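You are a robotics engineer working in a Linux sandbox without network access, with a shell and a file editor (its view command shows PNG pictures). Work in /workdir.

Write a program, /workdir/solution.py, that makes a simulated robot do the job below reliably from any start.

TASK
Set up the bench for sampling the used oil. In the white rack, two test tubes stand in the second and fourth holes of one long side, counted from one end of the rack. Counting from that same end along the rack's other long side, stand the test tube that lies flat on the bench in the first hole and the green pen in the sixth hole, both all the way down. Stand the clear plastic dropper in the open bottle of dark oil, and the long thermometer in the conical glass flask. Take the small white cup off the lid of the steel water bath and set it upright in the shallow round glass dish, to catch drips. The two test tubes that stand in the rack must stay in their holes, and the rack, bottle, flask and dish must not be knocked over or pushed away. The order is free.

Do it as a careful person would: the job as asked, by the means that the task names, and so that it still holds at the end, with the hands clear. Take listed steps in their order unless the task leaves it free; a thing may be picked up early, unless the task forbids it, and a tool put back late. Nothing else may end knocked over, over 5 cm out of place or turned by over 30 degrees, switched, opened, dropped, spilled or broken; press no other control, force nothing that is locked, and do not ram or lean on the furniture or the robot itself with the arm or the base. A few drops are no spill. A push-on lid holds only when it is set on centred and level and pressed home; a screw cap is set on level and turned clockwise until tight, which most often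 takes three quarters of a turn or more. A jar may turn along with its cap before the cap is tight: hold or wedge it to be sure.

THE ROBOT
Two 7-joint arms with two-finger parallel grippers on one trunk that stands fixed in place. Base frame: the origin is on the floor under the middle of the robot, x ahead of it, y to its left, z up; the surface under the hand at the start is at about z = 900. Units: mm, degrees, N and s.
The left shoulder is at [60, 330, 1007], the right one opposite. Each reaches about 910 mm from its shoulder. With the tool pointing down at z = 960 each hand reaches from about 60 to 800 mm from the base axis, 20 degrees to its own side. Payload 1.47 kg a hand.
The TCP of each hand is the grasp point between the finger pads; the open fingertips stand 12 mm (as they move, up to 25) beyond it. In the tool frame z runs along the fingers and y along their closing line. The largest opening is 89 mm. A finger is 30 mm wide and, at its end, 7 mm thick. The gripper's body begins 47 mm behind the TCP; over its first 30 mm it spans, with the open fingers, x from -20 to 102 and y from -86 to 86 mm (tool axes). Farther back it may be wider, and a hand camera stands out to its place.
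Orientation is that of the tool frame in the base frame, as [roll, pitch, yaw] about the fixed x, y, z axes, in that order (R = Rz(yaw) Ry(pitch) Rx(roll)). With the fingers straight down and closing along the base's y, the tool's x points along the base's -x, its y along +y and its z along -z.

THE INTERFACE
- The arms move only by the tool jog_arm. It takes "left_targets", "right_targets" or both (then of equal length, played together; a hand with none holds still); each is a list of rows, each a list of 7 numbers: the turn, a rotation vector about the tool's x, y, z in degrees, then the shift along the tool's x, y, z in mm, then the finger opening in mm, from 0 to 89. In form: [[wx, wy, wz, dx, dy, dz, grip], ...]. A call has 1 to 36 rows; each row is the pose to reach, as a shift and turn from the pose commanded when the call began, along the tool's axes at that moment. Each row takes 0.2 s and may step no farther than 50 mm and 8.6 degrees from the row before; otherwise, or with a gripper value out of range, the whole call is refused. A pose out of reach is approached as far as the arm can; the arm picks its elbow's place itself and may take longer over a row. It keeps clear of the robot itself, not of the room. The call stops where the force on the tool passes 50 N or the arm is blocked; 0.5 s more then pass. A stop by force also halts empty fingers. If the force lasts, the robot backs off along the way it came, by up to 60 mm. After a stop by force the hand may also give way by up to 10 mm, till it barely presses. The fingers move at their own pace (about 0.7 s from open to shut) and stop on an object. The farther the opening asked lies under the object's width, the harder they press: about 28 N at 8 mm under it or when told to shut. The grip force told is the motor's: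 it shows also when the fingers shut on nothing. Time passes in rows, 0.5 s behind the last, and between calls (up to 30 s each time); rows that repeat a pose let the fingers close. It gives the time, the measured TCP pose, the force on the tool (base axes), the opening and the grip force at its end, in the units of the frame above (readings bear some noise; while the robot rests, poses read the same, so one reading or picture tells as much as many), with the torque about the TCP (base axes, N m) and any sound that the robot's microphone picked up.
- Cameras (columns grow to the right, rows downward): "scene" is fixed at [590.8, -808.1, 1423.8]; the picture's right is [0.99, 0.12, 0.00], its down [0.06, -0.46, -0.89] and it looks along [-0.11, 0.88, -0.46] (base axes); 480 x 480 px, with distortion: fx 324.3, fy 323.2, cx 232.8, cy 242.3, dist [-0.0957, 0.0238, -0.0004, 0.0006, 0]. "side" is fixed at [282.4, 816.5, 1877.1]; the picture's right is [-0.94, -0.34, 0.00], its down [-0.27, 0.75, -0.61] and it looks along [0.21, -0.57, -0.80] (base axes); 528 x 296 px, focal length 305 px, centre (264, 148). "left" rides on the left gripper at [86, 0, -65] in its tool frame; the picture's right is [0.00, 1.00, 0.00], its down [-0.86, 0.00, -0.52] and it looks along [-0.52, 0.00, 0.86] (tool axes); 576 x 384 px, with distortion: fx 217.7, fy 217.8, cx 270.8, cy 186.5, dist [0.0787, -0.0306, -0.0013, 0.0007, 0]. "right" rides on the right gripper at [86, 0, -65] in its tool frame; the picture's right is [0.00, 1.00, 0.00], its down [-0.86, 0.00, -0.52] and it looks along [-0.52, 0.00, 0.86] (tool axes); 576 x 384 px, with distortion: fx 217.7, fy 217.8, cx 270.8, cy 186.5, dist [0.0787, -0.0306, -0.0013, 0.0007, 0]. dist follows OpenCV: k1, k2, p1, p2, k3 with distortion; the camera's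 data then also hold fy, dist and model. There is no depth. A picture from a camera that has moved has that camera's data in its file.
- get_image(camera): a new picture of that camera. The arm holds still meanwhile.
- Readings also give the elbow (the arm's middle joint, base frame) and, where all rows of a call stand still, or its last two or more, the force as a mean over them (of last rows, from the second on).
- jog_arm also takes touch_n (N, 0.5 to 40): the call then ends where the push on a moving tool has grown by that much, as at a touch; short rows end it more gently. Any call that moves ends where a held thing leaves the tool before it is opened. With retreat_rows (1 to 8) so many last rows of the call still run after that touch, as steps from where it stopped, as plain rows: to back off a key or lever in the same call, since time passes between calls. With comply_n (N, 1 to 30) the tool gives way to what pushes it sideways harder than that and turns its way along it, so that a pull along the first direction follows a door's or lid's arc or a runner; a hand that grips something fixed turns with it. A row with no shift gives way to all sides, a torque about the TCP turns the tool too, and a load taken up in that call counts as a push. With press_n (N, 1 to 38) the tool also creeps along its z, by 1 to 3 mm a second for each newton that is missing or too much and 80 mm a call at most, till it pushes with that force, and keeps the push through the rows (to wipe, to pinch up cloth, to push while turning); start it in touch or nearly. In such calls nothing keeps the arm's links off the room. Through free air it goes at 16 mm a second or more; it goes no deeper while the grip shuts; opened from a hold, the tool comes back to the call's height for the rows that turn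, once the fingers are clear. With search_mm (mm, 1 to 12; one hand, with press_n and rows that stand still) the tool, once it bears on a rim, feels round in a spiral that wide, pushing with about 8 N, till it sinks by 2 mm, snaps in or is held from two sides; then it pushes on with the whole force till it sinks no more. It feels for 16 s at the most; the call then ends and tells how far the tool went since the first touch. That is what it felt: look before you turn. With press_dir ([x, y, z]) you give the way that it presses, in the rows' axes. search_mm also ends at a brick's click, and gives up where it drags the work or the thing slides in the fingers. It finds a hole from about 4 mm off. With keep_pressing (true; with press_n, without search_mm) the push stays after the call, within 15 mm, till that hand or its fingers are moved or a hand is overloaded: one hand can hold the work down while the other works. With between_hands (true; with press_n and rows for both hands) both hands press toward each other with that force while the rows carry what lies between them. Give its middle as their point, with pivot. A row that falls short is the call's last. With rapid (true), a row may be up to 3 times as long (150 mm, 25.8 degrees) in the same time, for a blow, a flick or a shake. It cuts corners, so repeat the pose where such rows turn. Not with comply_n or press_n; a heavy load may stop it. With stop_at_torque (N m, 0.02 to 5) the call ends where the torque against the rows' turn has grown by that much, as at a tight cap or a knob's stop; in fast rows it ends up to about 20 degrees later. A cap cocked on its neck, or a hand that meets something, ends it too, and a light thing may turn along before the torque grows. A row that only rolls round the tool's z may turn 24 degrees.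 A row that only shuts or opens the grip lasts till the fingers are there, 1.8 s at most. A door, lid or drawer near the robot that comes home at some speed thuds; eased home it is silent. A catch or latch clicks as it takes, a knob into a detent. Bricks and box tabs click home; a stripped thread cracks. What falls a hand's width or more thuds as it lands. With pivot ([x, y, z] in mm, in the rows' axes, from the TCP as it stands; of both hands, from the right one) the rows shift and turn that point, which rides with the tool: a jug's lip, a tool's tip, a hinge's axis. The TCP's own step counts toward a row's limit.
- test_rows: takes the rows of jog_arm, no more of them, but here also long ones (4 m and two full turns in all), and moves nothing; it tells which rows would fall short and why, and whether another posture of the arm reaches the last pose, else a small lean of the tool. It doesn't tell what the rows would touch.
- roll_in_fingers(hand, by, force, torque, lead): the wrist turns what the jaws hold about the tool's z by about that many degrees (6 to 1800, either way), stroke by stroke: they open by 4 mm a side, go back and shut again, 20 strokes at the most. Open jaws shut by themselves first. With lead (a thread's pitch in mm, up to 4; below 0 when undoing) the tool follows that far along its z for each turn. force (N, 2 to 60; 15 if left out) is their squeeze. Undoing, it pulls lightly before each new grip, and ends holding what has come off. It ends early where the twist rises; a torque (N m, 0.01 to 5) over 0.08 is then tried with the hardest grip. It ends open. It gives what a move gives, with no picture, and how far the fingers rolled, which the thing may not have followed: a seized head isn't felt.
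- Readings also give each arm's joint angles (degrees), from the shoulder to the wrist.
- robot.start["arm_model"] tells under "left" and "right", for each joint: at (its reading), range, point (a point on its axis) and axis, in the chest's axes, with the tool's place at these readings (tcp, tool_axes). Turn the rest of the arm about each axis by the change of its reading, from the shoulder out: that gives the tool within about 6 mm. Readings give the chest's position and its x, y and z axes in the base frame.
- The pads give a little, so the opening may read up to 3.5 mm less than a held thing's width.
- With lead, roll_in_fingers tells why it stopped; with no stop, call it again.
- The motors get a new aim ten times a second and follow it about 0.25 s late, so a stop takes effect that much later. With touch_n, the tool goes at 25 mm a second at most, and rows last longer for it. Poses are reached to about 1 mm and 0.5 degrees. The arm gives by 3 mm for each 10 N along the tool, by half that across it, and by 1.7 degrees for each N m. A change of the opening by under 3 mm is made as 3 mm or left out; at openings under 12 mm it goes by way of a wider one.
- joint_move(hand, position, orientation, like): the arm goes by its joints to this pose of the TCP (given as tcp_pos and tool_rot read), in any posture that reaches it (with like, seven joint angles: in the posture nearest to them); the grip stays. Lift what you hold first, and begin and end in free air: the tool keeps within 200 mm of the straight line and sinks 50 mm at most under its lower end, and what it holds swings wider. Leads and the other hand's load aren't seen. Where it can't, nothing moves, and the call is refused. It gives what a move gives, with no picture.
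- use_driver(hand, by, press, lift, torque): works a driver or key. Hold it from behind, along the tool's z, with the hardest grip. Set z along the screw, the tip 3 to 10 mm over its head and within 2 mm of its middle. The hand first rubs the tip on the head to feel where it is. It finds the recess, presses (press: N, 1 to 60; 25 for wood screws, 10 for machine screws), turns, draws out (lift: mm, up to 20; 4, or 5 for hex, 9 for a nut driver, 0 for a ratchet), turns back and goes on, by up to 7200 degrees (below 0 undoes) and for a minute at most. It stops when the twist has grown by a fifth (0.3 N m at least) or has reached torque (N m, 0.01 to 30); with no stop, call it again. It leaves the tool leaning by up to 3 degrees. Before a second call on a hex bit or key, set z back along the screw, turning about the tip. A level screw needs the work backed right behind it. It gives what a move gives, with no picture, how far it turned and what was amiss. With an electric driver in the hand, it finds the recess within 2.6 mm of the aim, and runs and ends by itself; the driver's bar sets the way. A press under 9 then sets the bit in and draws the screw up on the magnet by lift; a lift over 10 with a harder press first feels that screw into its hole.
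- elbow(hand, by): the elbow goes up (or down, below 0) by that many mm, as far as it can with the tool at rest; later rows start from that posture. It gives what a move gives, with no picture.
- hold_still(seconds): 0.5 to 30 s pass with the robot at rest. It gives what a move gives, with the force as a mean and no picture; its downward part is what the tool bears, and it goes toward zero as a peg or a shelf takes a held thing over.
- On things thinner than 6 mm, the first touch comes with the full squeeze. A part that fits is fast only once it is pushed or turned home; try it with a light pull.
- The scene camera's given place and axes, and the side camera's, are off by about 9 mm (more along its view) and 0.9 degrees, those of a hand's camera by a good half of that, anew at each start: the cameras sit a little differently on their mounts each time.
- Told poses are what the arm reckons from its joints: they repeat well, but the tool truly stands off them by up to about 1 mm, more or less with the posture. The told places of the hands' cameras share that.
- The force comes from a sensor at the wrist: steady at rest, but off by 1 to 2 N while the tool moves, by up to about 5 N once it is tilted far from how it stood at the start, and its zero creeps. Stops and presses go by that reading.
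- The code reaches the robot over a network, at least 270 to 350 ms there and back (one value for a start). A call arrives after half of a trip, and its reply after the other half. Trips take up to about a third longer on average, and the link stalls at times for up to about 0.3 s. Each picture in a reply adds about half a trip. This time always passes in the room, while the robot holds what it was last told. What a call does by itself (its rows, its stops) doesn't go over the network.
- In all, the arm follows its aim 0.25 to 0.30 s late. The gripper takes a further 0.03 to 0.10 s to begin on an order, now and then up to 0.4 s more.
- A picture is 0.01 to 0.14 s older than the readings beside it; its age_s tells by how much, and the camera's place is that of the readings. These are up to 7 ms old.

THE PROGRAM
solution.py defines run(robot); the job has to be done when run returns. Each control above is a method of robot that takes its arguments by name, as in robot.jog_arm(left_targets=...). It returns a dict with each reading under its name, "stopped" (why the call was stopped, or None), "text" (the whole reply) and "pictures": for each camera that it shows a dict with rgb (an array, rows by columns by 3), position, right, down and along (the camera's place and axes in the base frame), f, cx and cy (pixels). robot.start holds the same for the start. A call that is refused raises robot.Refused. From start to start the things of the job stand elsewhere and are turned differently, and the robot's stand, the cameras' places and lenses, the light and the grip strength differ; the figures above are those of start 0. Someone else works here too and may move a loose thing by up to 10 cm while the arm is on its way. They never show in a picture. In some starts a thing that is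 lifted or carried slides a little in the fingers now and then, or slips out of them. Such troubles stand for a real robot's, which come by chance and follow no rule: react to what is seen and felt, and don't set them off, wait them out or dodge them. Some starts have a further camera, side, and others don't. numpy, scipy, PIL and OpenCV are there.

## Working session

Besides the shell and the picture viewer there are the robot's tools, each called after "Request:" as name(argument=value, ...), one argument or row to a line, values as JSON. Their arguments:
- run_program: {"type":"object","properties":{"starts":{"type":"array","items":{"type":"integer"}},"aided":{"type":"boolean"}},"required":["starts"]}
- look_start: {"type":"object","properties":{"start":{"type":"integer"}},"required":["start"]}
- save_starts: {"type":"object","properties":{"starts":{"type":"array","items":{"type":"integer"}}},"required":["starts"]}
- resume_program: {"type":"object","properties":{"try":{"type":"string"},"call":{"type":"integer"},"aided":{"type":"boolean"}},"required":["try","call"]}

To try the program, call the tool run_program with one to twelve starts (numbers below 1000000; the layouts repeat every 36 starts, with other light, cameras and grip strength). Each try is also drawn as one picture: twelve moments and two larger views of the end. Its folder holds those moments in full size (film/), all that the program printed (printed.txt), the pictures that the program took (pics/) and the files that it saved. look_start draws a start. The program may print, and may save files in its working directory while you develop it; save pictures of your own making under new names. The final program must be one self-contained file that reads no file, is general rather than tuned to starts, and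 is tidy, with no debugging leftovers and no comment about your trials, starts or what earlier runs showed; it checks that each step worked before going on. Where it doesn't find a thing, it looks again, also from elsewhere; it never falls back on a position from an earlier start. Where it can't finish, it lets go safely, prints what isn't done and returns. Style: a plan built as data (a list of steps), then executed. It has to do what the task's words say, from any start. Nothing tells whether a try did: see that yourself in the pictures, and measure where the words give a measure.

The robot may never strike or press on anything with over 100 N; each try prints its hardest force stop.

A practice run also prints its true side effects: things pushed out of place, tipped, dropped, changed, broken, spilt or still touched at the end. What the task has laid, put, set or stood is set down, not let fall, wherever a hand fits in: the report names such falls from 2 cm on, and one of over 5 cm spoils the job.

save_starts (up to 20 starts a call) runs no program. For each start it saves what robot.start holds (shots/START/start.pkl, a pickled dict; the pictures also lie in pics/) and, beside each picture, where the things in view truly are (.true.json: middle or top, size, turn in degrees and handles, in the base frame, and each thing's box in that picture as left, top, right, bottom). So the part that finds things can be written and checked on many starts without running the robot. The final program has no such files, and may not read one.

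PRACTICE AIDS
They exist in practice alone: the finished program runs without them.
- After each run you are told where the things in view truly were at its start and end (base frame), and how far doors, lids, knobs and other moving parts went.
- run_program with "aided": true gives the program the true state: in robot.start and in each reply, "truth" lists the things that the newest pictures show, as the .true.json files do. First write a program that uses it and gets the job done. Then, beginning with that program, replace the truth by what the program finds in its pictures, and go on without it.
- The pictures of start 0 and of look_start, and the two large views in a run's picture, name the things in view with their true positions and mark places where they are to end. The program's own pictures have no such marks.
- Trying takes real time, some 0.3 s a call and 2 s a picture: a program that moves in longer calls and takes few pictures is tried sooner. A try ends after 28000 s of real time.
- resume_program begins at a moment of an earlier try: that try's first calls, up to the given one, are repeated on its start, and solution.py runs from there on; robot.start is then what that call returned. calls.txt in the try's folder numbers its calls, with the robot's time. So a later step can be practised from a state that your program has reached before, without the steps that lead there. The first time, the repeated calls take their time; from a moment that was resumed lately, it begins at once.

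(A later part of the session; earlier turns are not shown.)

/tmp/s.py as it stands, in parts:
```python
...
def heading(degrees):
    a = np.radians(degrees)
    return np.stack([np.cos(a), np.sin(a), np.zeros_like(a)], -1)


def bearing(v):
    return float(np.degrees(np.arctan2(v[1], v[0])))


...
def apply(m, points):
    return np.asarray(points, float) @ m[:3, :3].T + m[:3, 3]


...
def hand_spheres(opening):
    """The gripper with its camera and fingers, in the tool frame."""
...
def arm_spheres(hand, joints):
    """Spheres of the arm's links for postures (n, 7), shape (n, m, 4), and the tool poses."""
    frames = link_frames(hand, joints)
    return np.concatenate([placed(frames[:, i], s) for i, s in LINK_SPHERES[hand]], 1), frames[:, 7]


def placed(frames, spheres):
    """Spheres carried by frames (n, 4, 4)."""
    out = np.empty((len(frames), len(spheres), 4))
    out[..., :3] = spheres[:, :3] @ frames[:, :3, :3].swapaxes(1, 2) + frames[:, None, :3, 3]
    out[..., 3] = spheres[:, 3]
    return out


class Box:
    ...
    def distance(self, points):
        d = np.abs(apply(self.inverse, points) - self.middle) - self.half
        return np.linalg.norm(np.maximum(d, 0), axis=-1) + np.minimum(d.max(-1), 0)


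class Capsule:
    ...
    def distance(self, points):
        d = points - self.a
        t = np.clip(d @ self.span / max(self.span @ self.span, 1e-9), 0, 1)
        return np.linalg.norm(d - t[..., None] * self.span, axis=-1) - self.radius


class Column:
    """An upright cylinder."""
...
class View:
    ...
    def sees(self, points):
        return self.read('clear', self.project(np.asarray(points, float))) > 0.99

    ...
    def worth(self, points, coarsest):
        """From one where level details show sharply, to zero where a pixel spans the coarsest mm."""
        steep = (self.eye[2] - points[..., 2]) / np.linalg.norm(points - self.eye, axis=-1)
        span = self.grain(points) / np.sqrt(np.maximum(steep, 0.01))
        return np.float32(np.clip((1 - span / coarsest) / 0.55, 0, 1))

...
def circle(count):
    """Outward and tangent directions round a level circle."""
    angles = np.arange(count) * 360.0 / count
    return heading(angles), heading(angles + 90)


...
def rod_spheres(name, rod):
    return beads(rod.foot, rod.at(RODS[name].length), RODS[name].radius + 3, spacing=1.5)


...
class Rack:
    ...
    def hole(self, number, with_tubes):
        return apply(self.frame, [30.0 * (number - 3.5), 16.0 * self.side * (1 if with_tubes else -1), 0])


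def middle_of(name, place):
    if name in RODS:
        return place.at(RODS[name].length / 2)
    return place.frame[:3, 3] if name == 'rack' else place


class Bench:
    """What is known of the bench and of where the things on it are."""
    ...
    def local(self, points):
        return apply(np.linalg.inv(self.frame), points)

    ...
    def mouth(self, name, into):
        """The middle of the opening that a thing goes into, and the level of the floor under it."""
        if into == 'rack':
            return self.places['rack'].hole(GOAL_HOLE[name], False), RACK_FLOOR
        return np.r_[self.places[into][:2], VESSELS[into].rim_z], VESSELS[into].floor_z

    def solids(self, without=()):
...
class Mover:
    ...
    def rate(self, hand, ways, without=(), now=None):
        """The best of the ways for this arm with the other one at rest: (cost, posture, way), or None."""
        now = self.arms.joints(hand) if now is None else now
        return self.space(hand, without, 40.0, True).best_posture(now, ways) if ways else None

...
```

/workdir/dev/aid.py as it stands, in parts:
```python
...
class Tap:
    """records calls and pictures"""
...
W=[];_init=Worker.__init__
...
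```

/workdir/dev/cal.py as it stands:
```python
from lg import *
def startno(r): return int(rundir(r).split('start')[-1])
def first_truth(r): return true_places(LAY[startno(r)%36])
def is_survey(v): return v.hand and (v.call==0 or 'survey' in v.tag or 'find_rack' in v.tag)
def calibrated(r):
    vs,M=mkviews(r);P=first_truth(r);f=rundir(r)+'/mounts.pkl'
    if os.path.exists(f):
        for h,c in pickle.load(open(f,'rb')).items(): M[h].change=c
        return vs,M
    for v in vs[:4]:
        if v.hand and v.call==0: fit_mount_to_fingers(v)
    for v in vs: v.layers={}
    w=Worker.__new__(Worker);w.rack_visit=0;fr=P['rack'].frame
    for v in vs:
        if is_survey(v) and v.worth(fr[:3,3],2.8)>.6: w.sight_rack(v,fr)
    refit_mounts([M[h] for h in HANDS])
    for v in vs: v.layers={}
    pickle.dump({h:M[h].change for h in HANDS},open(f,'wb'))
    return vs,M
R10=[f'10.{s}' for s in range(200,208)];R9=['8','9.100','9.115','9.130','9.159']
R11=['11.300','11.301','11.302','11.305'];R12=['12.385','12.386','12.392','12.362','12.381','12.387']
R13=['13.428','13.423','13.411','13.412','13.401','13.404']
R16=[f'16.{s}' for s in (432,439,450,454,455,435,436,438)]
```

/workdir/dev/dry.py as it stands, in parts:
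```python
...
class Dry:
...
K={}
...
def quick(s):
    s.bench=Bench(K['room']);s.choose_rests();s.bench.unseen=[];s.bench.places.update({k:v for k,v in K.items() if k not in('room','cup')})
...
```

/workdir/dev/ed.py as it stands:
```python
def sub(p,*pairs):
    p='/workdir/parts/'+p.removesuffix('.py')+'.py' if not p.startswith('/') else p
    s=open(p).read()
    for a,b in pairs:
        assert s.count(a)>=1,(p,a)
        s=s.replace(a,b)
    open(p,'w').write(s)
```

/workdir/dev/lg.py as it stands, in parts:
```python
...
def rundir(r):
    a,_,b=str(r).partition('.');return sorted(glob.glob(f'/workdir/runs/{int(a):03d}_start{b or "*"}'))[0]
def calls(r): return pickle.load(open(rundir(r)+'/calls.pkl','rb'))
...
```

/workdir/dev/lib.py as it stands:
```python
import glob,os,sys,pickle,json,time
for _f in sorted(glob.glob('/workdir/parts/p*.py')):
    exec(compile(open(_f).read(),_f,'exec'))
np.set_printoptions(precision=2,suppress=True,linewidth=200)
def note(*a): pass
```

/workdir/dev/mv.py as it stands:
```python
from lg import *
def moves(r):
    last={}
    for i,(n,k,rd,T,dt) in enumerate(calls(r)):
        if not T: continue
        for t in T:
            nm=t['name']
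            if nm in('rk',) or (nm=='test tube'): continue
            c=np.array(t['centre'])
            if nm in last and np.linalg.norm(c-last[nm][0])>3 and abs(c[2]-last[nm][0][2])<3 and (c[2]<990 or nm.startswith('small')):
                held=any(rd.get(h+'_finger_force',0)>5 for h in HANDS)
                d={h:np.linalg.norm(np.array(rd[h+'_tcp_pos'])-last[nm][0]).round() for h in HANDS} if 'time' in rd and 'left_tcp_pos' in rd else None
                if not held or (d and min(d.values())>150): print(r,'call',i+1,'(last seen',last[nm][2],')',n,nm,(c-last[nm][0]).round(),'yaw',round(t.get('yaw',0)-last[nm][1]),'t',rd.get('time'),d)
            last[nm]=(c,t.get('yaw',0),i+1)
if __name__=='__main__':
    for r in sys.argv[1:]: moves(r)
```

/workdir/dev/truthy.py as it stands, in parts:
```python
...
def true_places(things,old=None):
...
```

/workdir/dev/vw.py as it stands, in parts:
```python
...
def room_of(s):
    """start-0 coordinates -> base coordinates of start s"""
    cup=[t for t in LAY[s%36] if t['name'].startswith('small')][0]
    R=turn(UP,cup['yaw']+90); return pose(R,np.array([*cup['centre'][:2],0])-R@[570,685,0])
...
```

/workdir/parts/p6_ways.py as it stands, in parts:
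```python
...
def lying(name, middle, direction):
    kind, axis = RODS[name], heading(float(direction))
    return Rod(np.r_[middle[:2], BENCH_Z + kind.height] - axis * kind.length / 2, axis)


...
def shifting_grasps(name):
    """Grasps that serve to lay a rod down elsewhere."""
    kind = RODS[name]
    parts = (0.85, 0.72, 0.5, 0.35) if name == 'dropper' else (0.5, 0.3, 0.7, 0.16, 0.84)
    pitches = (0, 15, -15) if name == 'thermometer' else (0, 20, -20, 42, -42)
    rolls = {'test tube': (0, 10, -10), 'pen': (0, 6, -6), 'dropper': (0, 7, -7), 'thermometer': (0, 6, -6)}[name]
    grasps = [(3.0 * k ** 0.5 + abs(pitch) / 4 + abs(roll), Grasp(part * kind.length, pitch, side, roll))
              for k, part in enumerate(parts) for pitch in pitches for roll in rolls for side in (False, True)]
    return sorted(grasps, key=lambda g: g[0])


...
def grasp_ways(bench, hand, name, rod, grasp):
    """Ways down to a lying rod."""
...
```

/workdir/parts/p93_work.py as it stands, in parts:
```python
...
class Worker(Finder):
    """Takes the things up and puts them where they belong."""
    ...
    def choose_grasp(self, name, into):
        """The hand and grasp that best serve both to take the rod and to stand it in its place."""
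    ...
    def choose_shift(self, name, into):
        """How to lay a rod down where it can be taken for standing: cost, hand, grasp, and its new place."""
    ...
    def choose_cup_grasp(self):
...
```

View /workdir/dev/a.png

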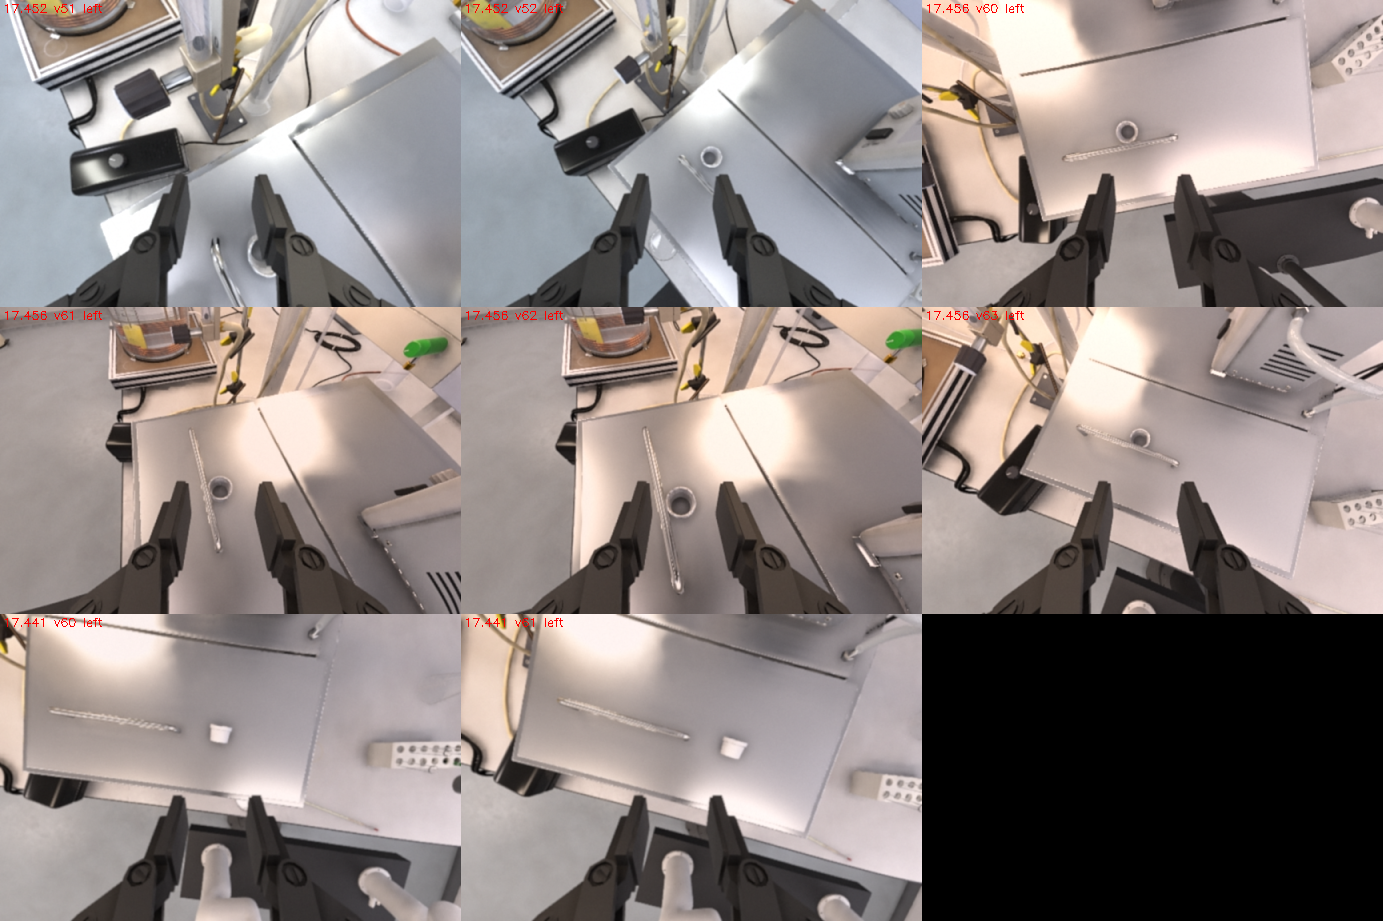

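```bash
cd /workdir/dev; cat dry.py | head -120; cat dr.sh; python mv.py 9.100 9.115 9.130 9.159 11.300 11.301 11.302 11.305 12.385 12.386 12.392 12.362 12.381 12.387 13.428 13.423 13.411 13.412 13.401 13.404 2>&1 | sed 's/np.float64//g' | awk -F'[][]' '{split($2,a," "); if (a[1]*a[1]+a[2]*a[2]>300) print}' | cut -c1-150
```

```text
# kinematic stand-in for the robot, with the truth for eyes, to check the planning
import re
from aid import *
import aid
class Dry:
    class Refused(Exception): pass
    def __init__(s,n):
        s.start=pickle.load(open(f'/workdir/shots/{n}/start.pkl','rb'));s.start['truth']=LAY[n];s.q={h:np.array(s.start[h+'_joint angles']) for h in HANDS};s.w={h:89 for h in HANDS};s.t=0;s.last={}
    def rd(s,st=None):
        r={'time':round(s.t),'stopped':st}
        for h in HANDS:
            T=link_frames(h,s.q[h])[7]
            with warnings.catch_warnings():
                warnings.simplefilter('ignore');e=Rotation.from_matrix(T[:3,:3]).as_euler('xyz',degrees=True)
            r.update({h+'_tcp_pos':T[:3,3],h+'_tool_rot':e,h+'_joint angles':s.q[h],h+'_gripper_width':s.w[h],h+'_wrist_force':[0,0,0]})
        return r
    def hold_still(s,seconds): return s.rd()
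    def get_image(s,camera): return {'pictures':{camera:s.start['pictures'][camera]}}
    def joint_move(s,hand,position,orientation,like): s.t+=1.3+np.abs(s.q[hand]-like).max()/45;s.q[hand]=np.array(like);return s.rd()
    def jog_arm(s,touch_n=None,**k):
        (key,rows),=k.items();h=key.split('_')[0];T=link_frames(h,s.q[h])[7];rows=np.array(rows)
        if touch_n and len(rows)>2: rows=rows[:-(1 if not(W[0].hold and W[0].hold.rod and len(rows)>20) else 7)]
        tr,ok=follow(h,[s.q[h]],[T@pose(Rotation.from_rotvec(r[:3],degrees=True).as_matrix(),r[3:6]) for r in rows]);s.q[h]=tr[0,-1];s.t+=.8+.2*len(rows)
        if not ok[0]: lib.note('follow not ok',str(s.q[h].round()))
        g=rows[-1,6];s.w[h]=29 if g==24 else g if g>12 else 13;return s.rd()
K={}
def search(s,name,views,centre=None,size=None):
    p=s.bench.places.get(name,K[name])
    if name=='cup' and centre is not None and np.linalg.norm((centre-p)[:2])>np.max(size)/2+5: return centre,0.,1.
    sees=max(float(v.worth(middle_of(name,p),3.6)*(v.sees(middle_of(name,p)))) for v in views)
    return p,.8*(sees>.3),1.
Worker.search=search
Worker.sight=lambda s,n,v,z:(s.bench.places[n],.8)
Worker.seen_lying=lambda s,v,n:s.bench.places[n]
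Worker.sight_rack=lambda s,v,f:True
lib.search_ring=lambda *a:(None,.8);lib.standing_likeness=lambda *a:.8
lib.fit_mount_to_fingers=lambda v:None;lib.refit_mounts=lambda m:{}
lib.search_rack=lambda *a:(K['rack'].frame,.8);lib.find_standing_tubes=lambda *a:(K['rack'],.8)
lib.find_bench=lambda *a:K['room']
def quick(s):
    s.bench=Bench(K['room']);s.choose_rests();s.bench.unseen=[];s.bench.places.update({k:v for k,v in K.items() if k not in('room','cup')})
if __name__=='__main__':
  os.makedirs(f'/tmp/dry{os.getpid()}',exist_ok=True);os.chdir(f'/tmp/dry{os.getpid()}')
  if 'q' in os.environ.get('M',''): Worker.get_bearings=quick
  if 'c' in os.environ.get('M',''): lib.PLAN[:]=[p for p in lib.PLAN if p.thing=='cup']
  for n in eval(sys.argv[1]):
    if n==11: continue
    K.clear();K.update(true_places(LAY[n]),room=room_of(n))
    aid.start_no=lambda:n;print('==',n,flush=True);run(Dry(n))
    print(' '.join('['+' '.join(x.split()[3:])+']' for x in NOTES if re.search(os.environ.get('G','grasp|shift|cup (l|r|N)|follow'),x)),NOTES[-1].split()[1:3],flush=True)
export OMP_NUM_THREADS=1; (timeout 570 python dry.py "$1" > o1.txt 2>&1 &  timeout 570 python dry.py "$2" > o2.txt 2>&1; wait); cat o1.txt o2.txt | sed 's/ in calls 0//; s/test tube/tube/g; s/thermometer/ther/g; s/dropper/drop/g; s/grasp //g' | tr '\n' '|' | sed 's/==/\n/g'
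9.100 call 73 (last seen 72 ) jog_arm pen [68. 42.  1.] yaw 14 t 154.2 {'left': (817.0), 'right': (64.0)}
9.115 call 77 (last seen 76 ) jog_arm pen [59.  3.  0.] yaw 0 t 145.8 {'left': (781.0), 'right': (62.0)}
11.302 call 27 (last seen 26 ) joint_move conical flask [  4. -56.   0.] yaw 0 t 47.5 {'left': (1130.0), 'right': (179.0)}
12.362 call 93 (last seen 92 ) joint_move conical flask [-55. -28.   1.] yaw 0 t 222.4 {'left': (857.0), 'right': (174.0)}
12.387 call 223 (last seen 222 ) jog_arm lab thermometer [-12. -49.   1.] yaw 0 t 655.4 {'left': (781.0), 'right': (68.0)}
12.387 call 224 (last seen 223 ) get_image lab thermometer [ -9. -38.   0.] yaw -1 t None None
13.428 call 117 (last seen 116 ) jog_arm dropper [62. 10. -1.] yaw 4 t 268.4 {'left': (1359.0), 'right': (73.0)}
13.428 call 118 (last seen 117 ) get_image dropper [30.  3.  1.] yaw 6 t None None
13.423 call 71 (last seen 70 ) jog_arm dropper [ 55. -22.  -1.] yaw 0 t 162.2 {'left': (838.0), 'right': (76.0)}
13.401 call 185 (last seen 184 ) jog_arm lab thermometer [-18. -79.   1.] yaw 0 t 428.1 {'left': (842.0), 'right': (73.0)}
```

```bash
cd /workdir/dev; cat > w5.py <<'EOF'
from dry import *
import collections
os.chdir('/tmp')
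rooms=collections.defaultdict(list)
for n in range(36):
    if n!=11: R=room_of(n);rooms[(round(bearing(R[:3,0])),*R[:2,3].round().astype(int).tolist())].append(n)
SPOTS=[(520,660),(500,690),(520,620),(505,600),(580,623),(572,600),(600,610),(630,640),(640,690),(567,560),(527,560)]
for key,ns in list(rooms.items())[int(sys.argv[1])::2]:
    n=ns[0];K.clear();K.update(true_places(LAY[n]),room=room_of(n));w=Worker(Dry(n));quick(w);out=[];t0=time.time()
    for s in [(570,685)]+SPOTS:
        w.bench.places['cup']=apply(K['room'],[*s,1208]);c,h,g=w.choose_cup_grasp();out.append('   -  ' if h is None else '%6s'%(g if not hasattr(g,'tilt') else '%d/%d'%(g.tilt,g.aside)))
    print('%-16s'%str(key),'%2d'%len(ns),*out,round(time.time()-t0),flush=True)
EOF
export OMP_NUM_THREADS=1; (timeout 570 python w5.py 0 > o1.txt 2>&1 & timeout 570 python w5.py 1 > o2.txt 2>&1; wait); cat o1.txt o2.txt
```

```text
Traceback (most recent call last):
  File "/workdir/dev/w5.py", line 1, in <module>
    from dry import *
  File "/workdir/dev/dry.py", line 3, in <module>
    from aid import *
  File "/workdir/dev/aid.py", line 28, in <module>
    LOG=[];NOTES=[];TAP=[];DROP={};RNG=np.random.default_rng(start_no())
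                                                             ~~~~~~~~^^
  File "/workdir/dev/aid.py", line 27, in start_no
    def start_no(): return int(os.getcwd().split('start')[-1])
                           ~~~^^^^^^^^^^^^^^^^^^^^^^^^^^^^^^^^
ValueError: invalid literal for int() with base 10: '/workdir/dev'
Traceback (most recent call last):
  File "/workdir/dev/w5.py", line 1, in <module>
    from dry import *
  File "/workdir/dev/dry.py", line 3, in <module>
    from aid import *
  File "/workdir/dev/aid.py", line 28, in <module>
    LOG=[];NOTES=[];TAP=[];DROP={};RNG=np.random.default_rng(start_no())
                                                             ~~~~~~~~^^
  File "/workdir/dev/aid.py", line 27, in start_no
    def start_no(): return int(os.getcwd().split('start')[-1])
                           ~~~^^^^^^^^^^^^^^^^^^^^^^^^^^^^^^^^
ValueError: invalid literal for int() with base 10: '/workdir/dev'
```

```bash
cd /workdir/dev; sed -i "s/RNG=np.random.default_rng(start_no())/RNG=np.random.default_rng(start_no() if 'start' in os.getcwd() else 0)/" aid.py
export OMP_NUM_THREADS=1; (timeout 570 python w5.py 0 > o1.txt 2>&1 & timeout 570 python w5.py 1 > o2.txt 2>&1; wait); cat o1.txt o2.txt
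```

```text
Traceback (most recent call last):
  File "/workdir/dev/w5.py", line 9, in <module>
    n=ns[0];K.clear();K.update(true_places(LAY[n]),room=room_of(n));w=Worker(Dry(n));quick(w);out=[];t0=time.time()
                                                                      ~~~~~~^^^^^^^^
  File "/workdir/dev/aid.py", line 35, in init
    def init(s,r): _init(s,r);W.append(s)
                   ~~~~~^^^^^
  File "/workdir/parts/p93_work.py", line 16, in __init__
    super().__init__(robot)
    ~~~~~~~~~~~~~~~~^^^^^^^
  File "/workdir/parts/p92_find.py", line 18, in __init__
    super().__init__(robot)
    ~~~~~~~~~~~~~~~~^^^^^^^
  File "/workdir/parts/p91_move.py", line 7, in __init__
    self.arms = Arms(robot)
                ~~~~^^^^^^^
  File "/workdir/parts/p7_arms.py", line 32, in __init__
    self.start_views = [self.view(camera, picture) for camera, picture in pictures.items()]
                        ~~~~~~~~~^^^^^^^^^^^^^^^^^
  File "/workdir/dev/aid.py", line 31, in view
    v=_view(self,camera,picture);tap=TAP[0]
                                     ~~~^^^
IndexError: list index out of range
Traceback (most recent call last):
  File "/workdir/dev/w5.py", line 9, in <module>
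    n=ns[0];K.clear();K.update(true_places(LAY[n]),room=room_of(n));w=Worker(Dry(n));quick(w);out=[];t0=time.time()
                                                                      ~~~~~~^^^^^^^^
  File "/workdir/dev/aid.py", line 35, in init
    def init(s,r): _init(s,r);W.append(s)
                   ~~~~~^^^^^
  File "/workdir/parts/p93_work.py", line 16, in __init__
    super().__init__(robot)
    ~~~~~~~~~~~~~~~~^^^^^^^
  File "/workdir/parts/p92_find.py", line 18, in __init__
    super().__init__(robot)
    ~~~~~~~~~~~~~~~~^^^^^^^
  File "/workdir/parts/p91_move.py", line 7, in __init__
    self.arms = Arms(robot)
                ~~~~^^^^^^^
  File "/workdir/parts/p7_arms.py", line 32, in __init__
    self.start_views = [self.view(camera, picture) for camera, picture in pictures.items()]
                        ~~~~~~~~~^^^^^^^^^^^^^^^^^
  File "/workdir/dev/aid.py", line 31, in view
    v=_view(self,camera,picture);tap=TAP[0]
                                     ~~~^^^
IndexError: list index out of range
```

```bash
cd /workdir/dev; sed -i "s/w=Worker(Dry(n));/TAP[:]=[Tap(Dry(n))];W.clear();w=Worker(TAP[0]);/" w5.py
export OMP_NUM_THREADS=1; (timeout 570 python w5.py 0 > o1.txt 2>&1 & timeout 570 python w5.py 1 > o2.txt 2>&1; wait); cat o1.txt o2.txt | cut -c1-150
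```

```text
(0, 0, 0)         1     45     45     30     30     30    -      -       30     45     45    -       62 32
(0, 50, -50)      6     45     45     30     30     30    -      -       30     45     45    -       62 30
(0, 50, 0)        4     45     45    -30    -30    -30    -      -       45     45     45    -       62 22
(0, -1, -50)      2    -30     45    -30     30     30    -      -       30     30     45    -       62 35
(45, 141, -71)    1    -30     30    -30    -15    -15    -15    -       30     30    -30    -       62 43
(0, 50, -100)     1     45     30     30     30     30    -      -       30     45     45    -       62 29
(0, 49, -350)     1    -30     30     15     30     15    -      -       30     30     45    -       62 39
(0, -1, -100)     1    -30    -30    -30    -30    -30    -      -      -30    -30     45    -       62 33
(0, 100, -50)     2     45     45     30     45     45    -      -       45     45     62    -       62 36
(-45, 0, -141)    1     67     62     62     62     58    -      -       62     66    -      -       62 60
(0, 0, -50)       3    -30     45    -30     45    -30    -      -      -30     45     45    -       62 31
(0, 0, -100)      4    -30     45    -30    -30    -15    -      -       30     45     45    -       62 31
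(0, 99, -50)      1     45     45     30     30     30    -      -       45     45     62    -       62 28
(0, 49, -100)     1     45     45     45     45     30    -      -       30     45     45    -       62 34
(45, 70, 0)       1     45    -30    -30    -30    -30    -      -      -30     30     45    -       62 49
(0, -100, 100)    1     45     45     30     30     30    -      -       30     30     45    -       62 37
(0, 49, 0)        1     45     45     30     30     30    -      -       45     45     45    -       62 31
(-45, -35, -105)  1     62     62     58     58     58    -      -       62     62    -      -       62 45
(0, 49, -50)      1     45     45     30     30     30    -      -       30     45     45    -       62 27
(0, -50, 150)     1     45     58     45     58    -30    -      -       45     45     45    -       62 28
```

```bash
cd /workdir/dev; cat > w6.py <<'EOF'
from dry import *
os.chdir('/tmp')
def setup(n):
    K.clear();K.update(true_places(LAY[n]),room=room_of(n));TAP[:]=[Tap(Dry(n))];W.clear();w=Worker(TAP[0]);quick(w);return w
def done(w,name):
    for p in lib.PLAN:
        if p.thing==name: return p.into
        w.bench.places.pop(p.thing,None)
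        if p.thing!='cup': w.bench.stood[p.thing]=p.into
if __name__=='__main__':
  for n,name,c,yaw in ((10,'thermometer',[866,-148],-3),(20,'pen',[788,-57],10)):
    w=setup(n);into=done(w,name);rod=w.bench.places[name]=lying(name,c,yaw);print(name,rod.foot,rod.at(RODS[name].length),[w.bench.places['rack'].hole(k,s)[:2] for k in(1,6) for s in (0,1)],w.bench.places['flask'])
    for hand in HANDS:
        for cost,g in shifting_grasps(name):
            ways=grasp_ways(w.bench,hand,name,rod,g)
            if ways: print(hand,g,len(ways),(w.rate(hand,ways,(name,),EASY_POSTURE) or [None])[0])
EOF
python w6.py 2>&1 | cut -c1-220 | sed 's/Grasp(grip=//; s/camera_at_foot=//' | awk '!/None$/ || NR%6==1'
```

```text
thermometer [ 716.21 -140.15  905.4 ] [1015.79 -155.85  905.4 ] [array([673.28, -31.12]), array([685.61,  -1.59]), array([811.72, -88.88]), array([824.04, -59.35])] [ 939. -280. 1045.]
left 210.0, pitch=0, True, roll=0) 4 None
left 252.0, pitch=0, True, roll=0) 4 None
left 150.0, pitch=15, True, roll=6) 3 None
left 252.0, pitch=15, True, roll=0) 4 None
left 210.0, pitch=0, True, roll=-6) 4 None
left 210.0, pitch=15, True, roll=6) 4 None
left 210.0, pitch=-15, True, roll=-6) 4 None
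left 252.0, pitch=-15, True, roll=6) 4 None
right 150.0, pitch=15, True, roll=0) 5 None
right 150.0, pitch=0, True, roll=-6) 3 None
right 210.0, pitch=-15, True, roll=0) 5 None
right 150.0, pitch=-15, True, roll=6) 2 None
right 210.0, pitch=0, True, roll=6) 5 None
right 252.0, pitch=0, True, roll=-6) 5 None
right 210.0, pitch=-15, True, roll=6) 5 None
right 252.0, pitch=15, True, roll=-6) 5 None
pen [718.08 -69.33 905.  ] [857.92 -44.67 905.  ] [array([682.25, 116.3 ]), array([712.45, 126.86]), array([731.75, -25.3 ]), array([761.96, -14.74])] [ 781. -174. 1045.]
left 99.39999999999999, pitch=0, False, roll=0) 2 None
left 99.39999999999999, pitch=0, False, roll=6) 3 None
left 119.28, pitch=0, False, roll=6) 3 None
left 99.39999999999999, pitch=20, True, roll=6) 3 None
left 119.28, pitch=20, True, roll=6) 3 None
left 119.28, pitch=42, True, roll=6) 3 None
right 99.39999999999999, pitch=20, False, roll=0) 5 None
right 119.28, pitch=20, False, roll=0) 5 None
right 99.39999999999999, pitch=42, True, roll=0) 5 None
right 119.28, pitch=42, True, roll=0) 5 None
right 99.39999999999999, pitch=42, True, roll=6) 5 None
```

```bash
cd /workdir/dev; cp -r ../parts bak/ctx7_a; cat > w7.py <<'EOF'
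# random resting places of a dropped rod: is there a way to take it?
from w6 import *
def sample(k):
    rng=np.random.default_rng(k);n=int(rng.choice([i for i in range(36) if i!=11]));name=('test tube','pen','dropper','thermometer')[k%4]
    w=setup(n);into=done(w,name);B=w.bench;a=middle_of(name,B.places[name]);b=B.mouth(name,into)[0]
    while 1:
        c=a+(b-a)*rng.uniform(.3,1)+rng.normal(0,70 if name=='thermometer' else 45,3);rod=lying(name,c,rng.uniform(0,360))
        s=rod_spheres(name,rod)-[0,0,0,3]
        if gap(s[None],B.solids((name,'bench')))[0]>0 and B.local(c)[0]>BENCH_EDGE+20: break
    B.places[name]=rod;return w,n,name,into,rod,gap(s[None],B.solids((name,'bench')))[0]
if __name__=='__main__':
  for k in eval(sys.argv[1]):
    w,n,name,into,rod,room=sample(k);t0=time.time();c,h,g=w.choose_grasp(name,into);how='direct'
    if h is None: c,h,g,spot=w.choose_shift(name,into);how='shift'
    print(k,n,name,middle_of(name,rod)[:2].round(),round(bearing(rod.axis)),'room %.0f'%room,how if h else 'NONE',h and fmt(name,g),'%.0f'%c,'%.0fs'%(time.time()-t0),flush=True)
EOF
export OMP_NUM_THREADS=1; (timeout 570 python w7.py "range(0,60)" > o1.txt 2>&1 & timeout 570 python w7.py "range(60,120)" > o2.txt 2>&1; wait); cat o1.txt o2.txt | grep NONE; cat o1.txt o2.txt | grep -c direct;  cat o1.txt o2.txt | grep -c shift; cat o1.txt o2.txt | awk '{print $NF}' | sort -n | tail -3
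```

```text
5 24 pen [ 636. -182.] 138 room 7 NONE None inf 3s
23 1 thermometer [ 539. -285.] -53 room 2 NONE None inf 5s
27 0 thermometer [ 746. -161.] -76 room 15 NONE None inf 15s
49 1 pen [ 682. -163.] -39 room 1 NONE None inf 5s
55 34 thermometer [784.  62.] -89 room 22 NONE None inf 10s
59 28 thermometer [ 982. -203.] 58 room 2 NONE None inf 18s
60 6 test tube [906.  -1.] -116 room 7 NONE None inf 6s
75 24 thermometer [ 922. -161.] 149 room 45 NONE None inf 15s
76 20 test tube [674. 193.] 68 room 2 NONE None inf 3s
78 26 dropper [ 193. -531.] 84 room 3 NONE None inf 8s
87 22 thermometer [905. -81.] 68 room 50 NONE None inf 20s
102 16 dropper [723. 198.] 167 room 2 NONE None inf 4s
110 21 dropper [ 583. -682.] -45 room 2 NONE None inf 5s
65
42
21s
23s
24s
```

```bash
cd /workdir/dev; python - <<'EOF'
from ed import *
sub('p6_ways',("""    parts = (0.85, 0.72, 0.5, 0.35) if name == 'dropper' else (0.5, 0.3, 0.7, 0.16, 0.84)
    pitches = (0, 15, -15) if name == 'thermometer' else (0, 20, -20, 42, -42)
""","""    parts = (0.85, 0.72, 0.5, 0.35, 0.95) if name == 'dropper' else (0.5, 0.3, 0.7, 0.16, 0.84, 0.07, 0.93)
    pitches = (0, 18, -18, 40, -40, 58, -58)
"""))
EOF
export OMP_NUM_THREADS=1; (timeout 570 python w7.py "5,23,27,49,55,59,60" > o1.txt 2>&1 & timeout 570 python w7.py "75,76,78,87,102,110" > o2.txt 2>&1; wait); cat o1.txt o2.txt; python - <<'EOF'
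from w6 import *
for n,name,c,yaw in ((10,'thermometer',[866,-148],-3),(20,'pen',[788,-57],10)):
    w=setup(n);into=done(w,name);rod=w.bench.places[name]=lying(name,c,yaw);print(w.choose_shift(name,into)[:3])
EOF
```

```text
5 24 pen [ 636. -182.] 138 room 7 shift g10 p-18 r-6 64 7s
23 1 thermometer [ 539. -285.] -53 room 2 NONE None inf 5s
27 0 thermometer [ 746. -161.] -76 room 15 NONE None inf 15s
49 1 pen [ 682. -163.] -39 room 1 NONE None inf 5s
55 34 thermometer [784.  62.] -89 room 22 NONE None inf 12s
59 28 thermometer [ 982. -203.] 58 room 2 NONE None inf 18s
60 6 test tube [906.  -1.] -116 room 7 NONE None inf 6s
75 24 thermometer [ 922. -161.] 149 room 45 NONE None inf 19s
76 20 test tube [674. 193.] 68 room 2 NONE None inf 3s
78 26 dropper [ 193. -531.] 84 room 3 NONE None inf 6s
87 22 thermometer [905. -81.] 68 room 50 NONE None inf 23s
102 16 dropper [723. 198.] 167 room 2 NONE None inf 4s
110 21 dropper [ 583. -682.] -45 room 2 NONE None inf 5s
(np.float64(58.5636918161867), 'right', Grasp(grip=21.000000000000004, pitch=-18, camera_at_foot=False, roll=6))
(inf, None, None)
```

```bash
cd /workdir/dev; cat > w8.py <<'EOF'
# how often would the logged motion have hit a flask (or bottle) that was moved early, unnoticed?
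from cal import *
rng=np.random.default_rng(0);tot={'flask':[],'bottle':[]}
for r in R16+R13+R12:
    T=first_truth(r);B=Bench(room_of(startno(r)));B.places=dict(T);B.unseen=[];notes=[l.split() for l in open(rundir(r)+'/notes.txt')]
    C=[(i+1,rd) for i,(n,k,rd,_,_) in enumerate(calls(r)) if 'left_joint angles' in rd];out=r
    for name,thing in (('flask','thermometer'),('bottle','dropper')):
        end=next((int(l[0]) for l in notes if l[3]=='stands' and l[4]==name),1e9)
        p=np.r_[T[name][:2],972];S=[];on=False
        for (i,a),(j,b) in zip(C,C[1:]):
            if j>end: break
            for h in HANDS:
                qa,qb=np.array(a[h+'_joint angles']),np.array(b[h+'_joint angles'])
                if np.abs(qa-qb).max()<.5: continue
                l,t=arm_spheres(h,np.linspace(qa,qb,5));on|=np.linalg.norm(t[:,:3,3]-p,axis=1).min()<185
                if on: s=np.concatenate([l,placed(t,hand_spheres(round(b[h+'_gripper_width'])))],1).reshape(-1,4);S.append(s[s[:,2]-s[:,3]<1050])
        S=np.concatenate(S) if S else np.zeros((0,4));hits=[]
        while len(hits)<150:
            c=T[name]+heading(rng.uniform(0,360))*rng.uniform(50,100)
            if gap(np.array([[[*c[:2],910,48]]]),B.solids((name,'bench')))[0]<0: continue
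            hits.append(len(S)>0 and gap(S[None],[Column(c,ra,top) for ra,top in VESSELS[name].outline])[0]<-3)
        tot[name].append(np.mean(hits));out+=' %s %s %.2f'%(name,on,np.mean(hits))
    print(out,flush=True)
print({k:np.mean(v) for k,v in tot.items()})
EOF
python w8.py | tr '\n' '|'
```

```text
16.432 flask False 0.00 bottle True 0.21|16.439 flask True 0.35 bottle True 0.12|16.450 flask True 0.00 bottle True 0.46|16.454 flask True 0.00 bottle True 0.47|16.455 flask False 0.00 bottle True 0.21|16.435 flask True 0.00 bottle True 0.08|16.436 flask True 0.00 bottle True 0.17|16.438 flask True 0.00 bottle True 0.15|13.428 flask True 0.28 bottle True 0.27|13.423 flask True 0.11 bottle True 0.00|13.411 flask True 0.00 bottle True 0.23|13.412 flask True 0.04 bottle True 0.13|13.401 flask True 0.19 bottle True 0.21|13.404 flask True 0.00 bottle True 0.23|12.385 flask True 0.00 bottle True 0.06|12.386 flask True 0.00 bottle True 0.01|12.392 flask True 0.27 bottle True 0.49|12.362 flask True 0.75 bottle True 0.57|12.381 flask True 0.00 bottle True 0.00|12.387 flask True 0.07 bottle True 0.02|{'flask': np.float64(0.10300000000000001), 'bottle': np.float64(0.20366666666666666)}|
```

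```bash
cd /workdir/dev; cat > w9.py <<'EOF'
from cal import *
rng=np.random.default_rng(0);tot=[]
for r in R16+R13+R12:
    vs,M=calibrated(r)
    T=first_truth(r);B=Bench(room_of(startno(r)));B.places=dict(T);B.unseen=[];notes=[l.split() for l in open(rundir(r)+'/notes.txt')]
    C=[(i+1,rd) for i,(n,k,rd,_,_) in enumerate(calls(r)) if 'left_joint angles' in rd];out=r;name='flask'
    end=next((int(l[0]) for l in notes if l[3]=='stands' and l[4]==name),1e9)
    p=np.r_[T[name][:2],972];S=[];on=None
    for (i,a),(j,b) in zip(C,C[1:]):
        if j>end: break
        for h in HANDS:
            qa,qb=np.array(a[h+'_joint angles']),np.array(b[h+'_joint angles'])
            if np.abs(qa-qb).max()<.5: continue
            l,t=arm_spheres(h,np.linspace(qa,qb,5))
            if on is None and np.linalg.norm(t[:,:3,3]-p,axis=1).min()<180: on=j
            if on: s=np.concatenate([l,placed(t,hand_spheres(round(b[h+'_gripper_width'])))],1).reshape(-1,4);s=s[s[:,2]-s[:,3]<1050];S.append(np.c_[s,np.full(len(s),j)])
    if not on: tot.append((0,0,0));continue
    S=np.concatenate(S);hits=[]
    rim=T[name]+17*circle(8)[0]
    seen=next((v.call for v in vs if v.hand and v.call>=on and v.sees(rim).all() and v.worth(T[name],3.1)>.6),1e9)
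    step=next((int(l[0]) for l in notes if l[3] in('grasp',) and int(l[0])>=on),1e9)
    while len(hits)<150:
        c=T[name]+heading(rng.uniform(0,360))*rng.uniform(50,100)
        if gap(np.array([[[*c[:2],910,48]]]),B.solids((name,'bench')))[0]<0: continue
        d=np.min([Column(c,ra,top).distance(S[:,:3])-S[:,3] for ra,top in VESSELS[name].outline],0);first=S[d<-3,4].min(initial=1e8)
        hits.append((first<1e8,first<min(seen,1e8),first<min(step,1e8)))
    tot.append(np.mean(hits,0));print(r,on,seen,step,tot[-1].round(2),end=' | ')
print(np.mean(tot,0))
EOF
python w9.py
```

```text
16.439 47 51 67 [0.29 0.   0.  ] | 16.450 48 49 69 [0. 0. 0.] | 16.454 58 59 84 [0. 0. 0.] | 16.435 40 41 86 [0. 0. 0.] | 16.436 38 48 69 [0. 0. 0.] | 16.438 37 39 77 [0. 0. 0.] | 13.428 114 122 126 [0.29 0.01 0.01] | 13.423 55 67 67 [0.15 0.15 0.15] | 13.411 221 221 1000000000.0 [0. 0. 0.] | 13.412 46 48 53 [0.04 0.   0.  ] | 13.401 23 27 48 [0.14 0.   0.  ] | 13.404 25 26 46 [0. 0. 0.] | 12.385 153 157 195 [0. 0. 0.] | 12.386 68 73 73 [0. 0. 0.] | 12.392 127 144 140 [0.34 0.3  0.3 ] | 12.362 13 24 42 [0.75 0.   0.  ] | 12.381 82 187 93 [0.01 0.01 0.01] | 12.387 17 21 137 [0.05 0.   0.  ] | [0.1  0.02 0.02]
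```

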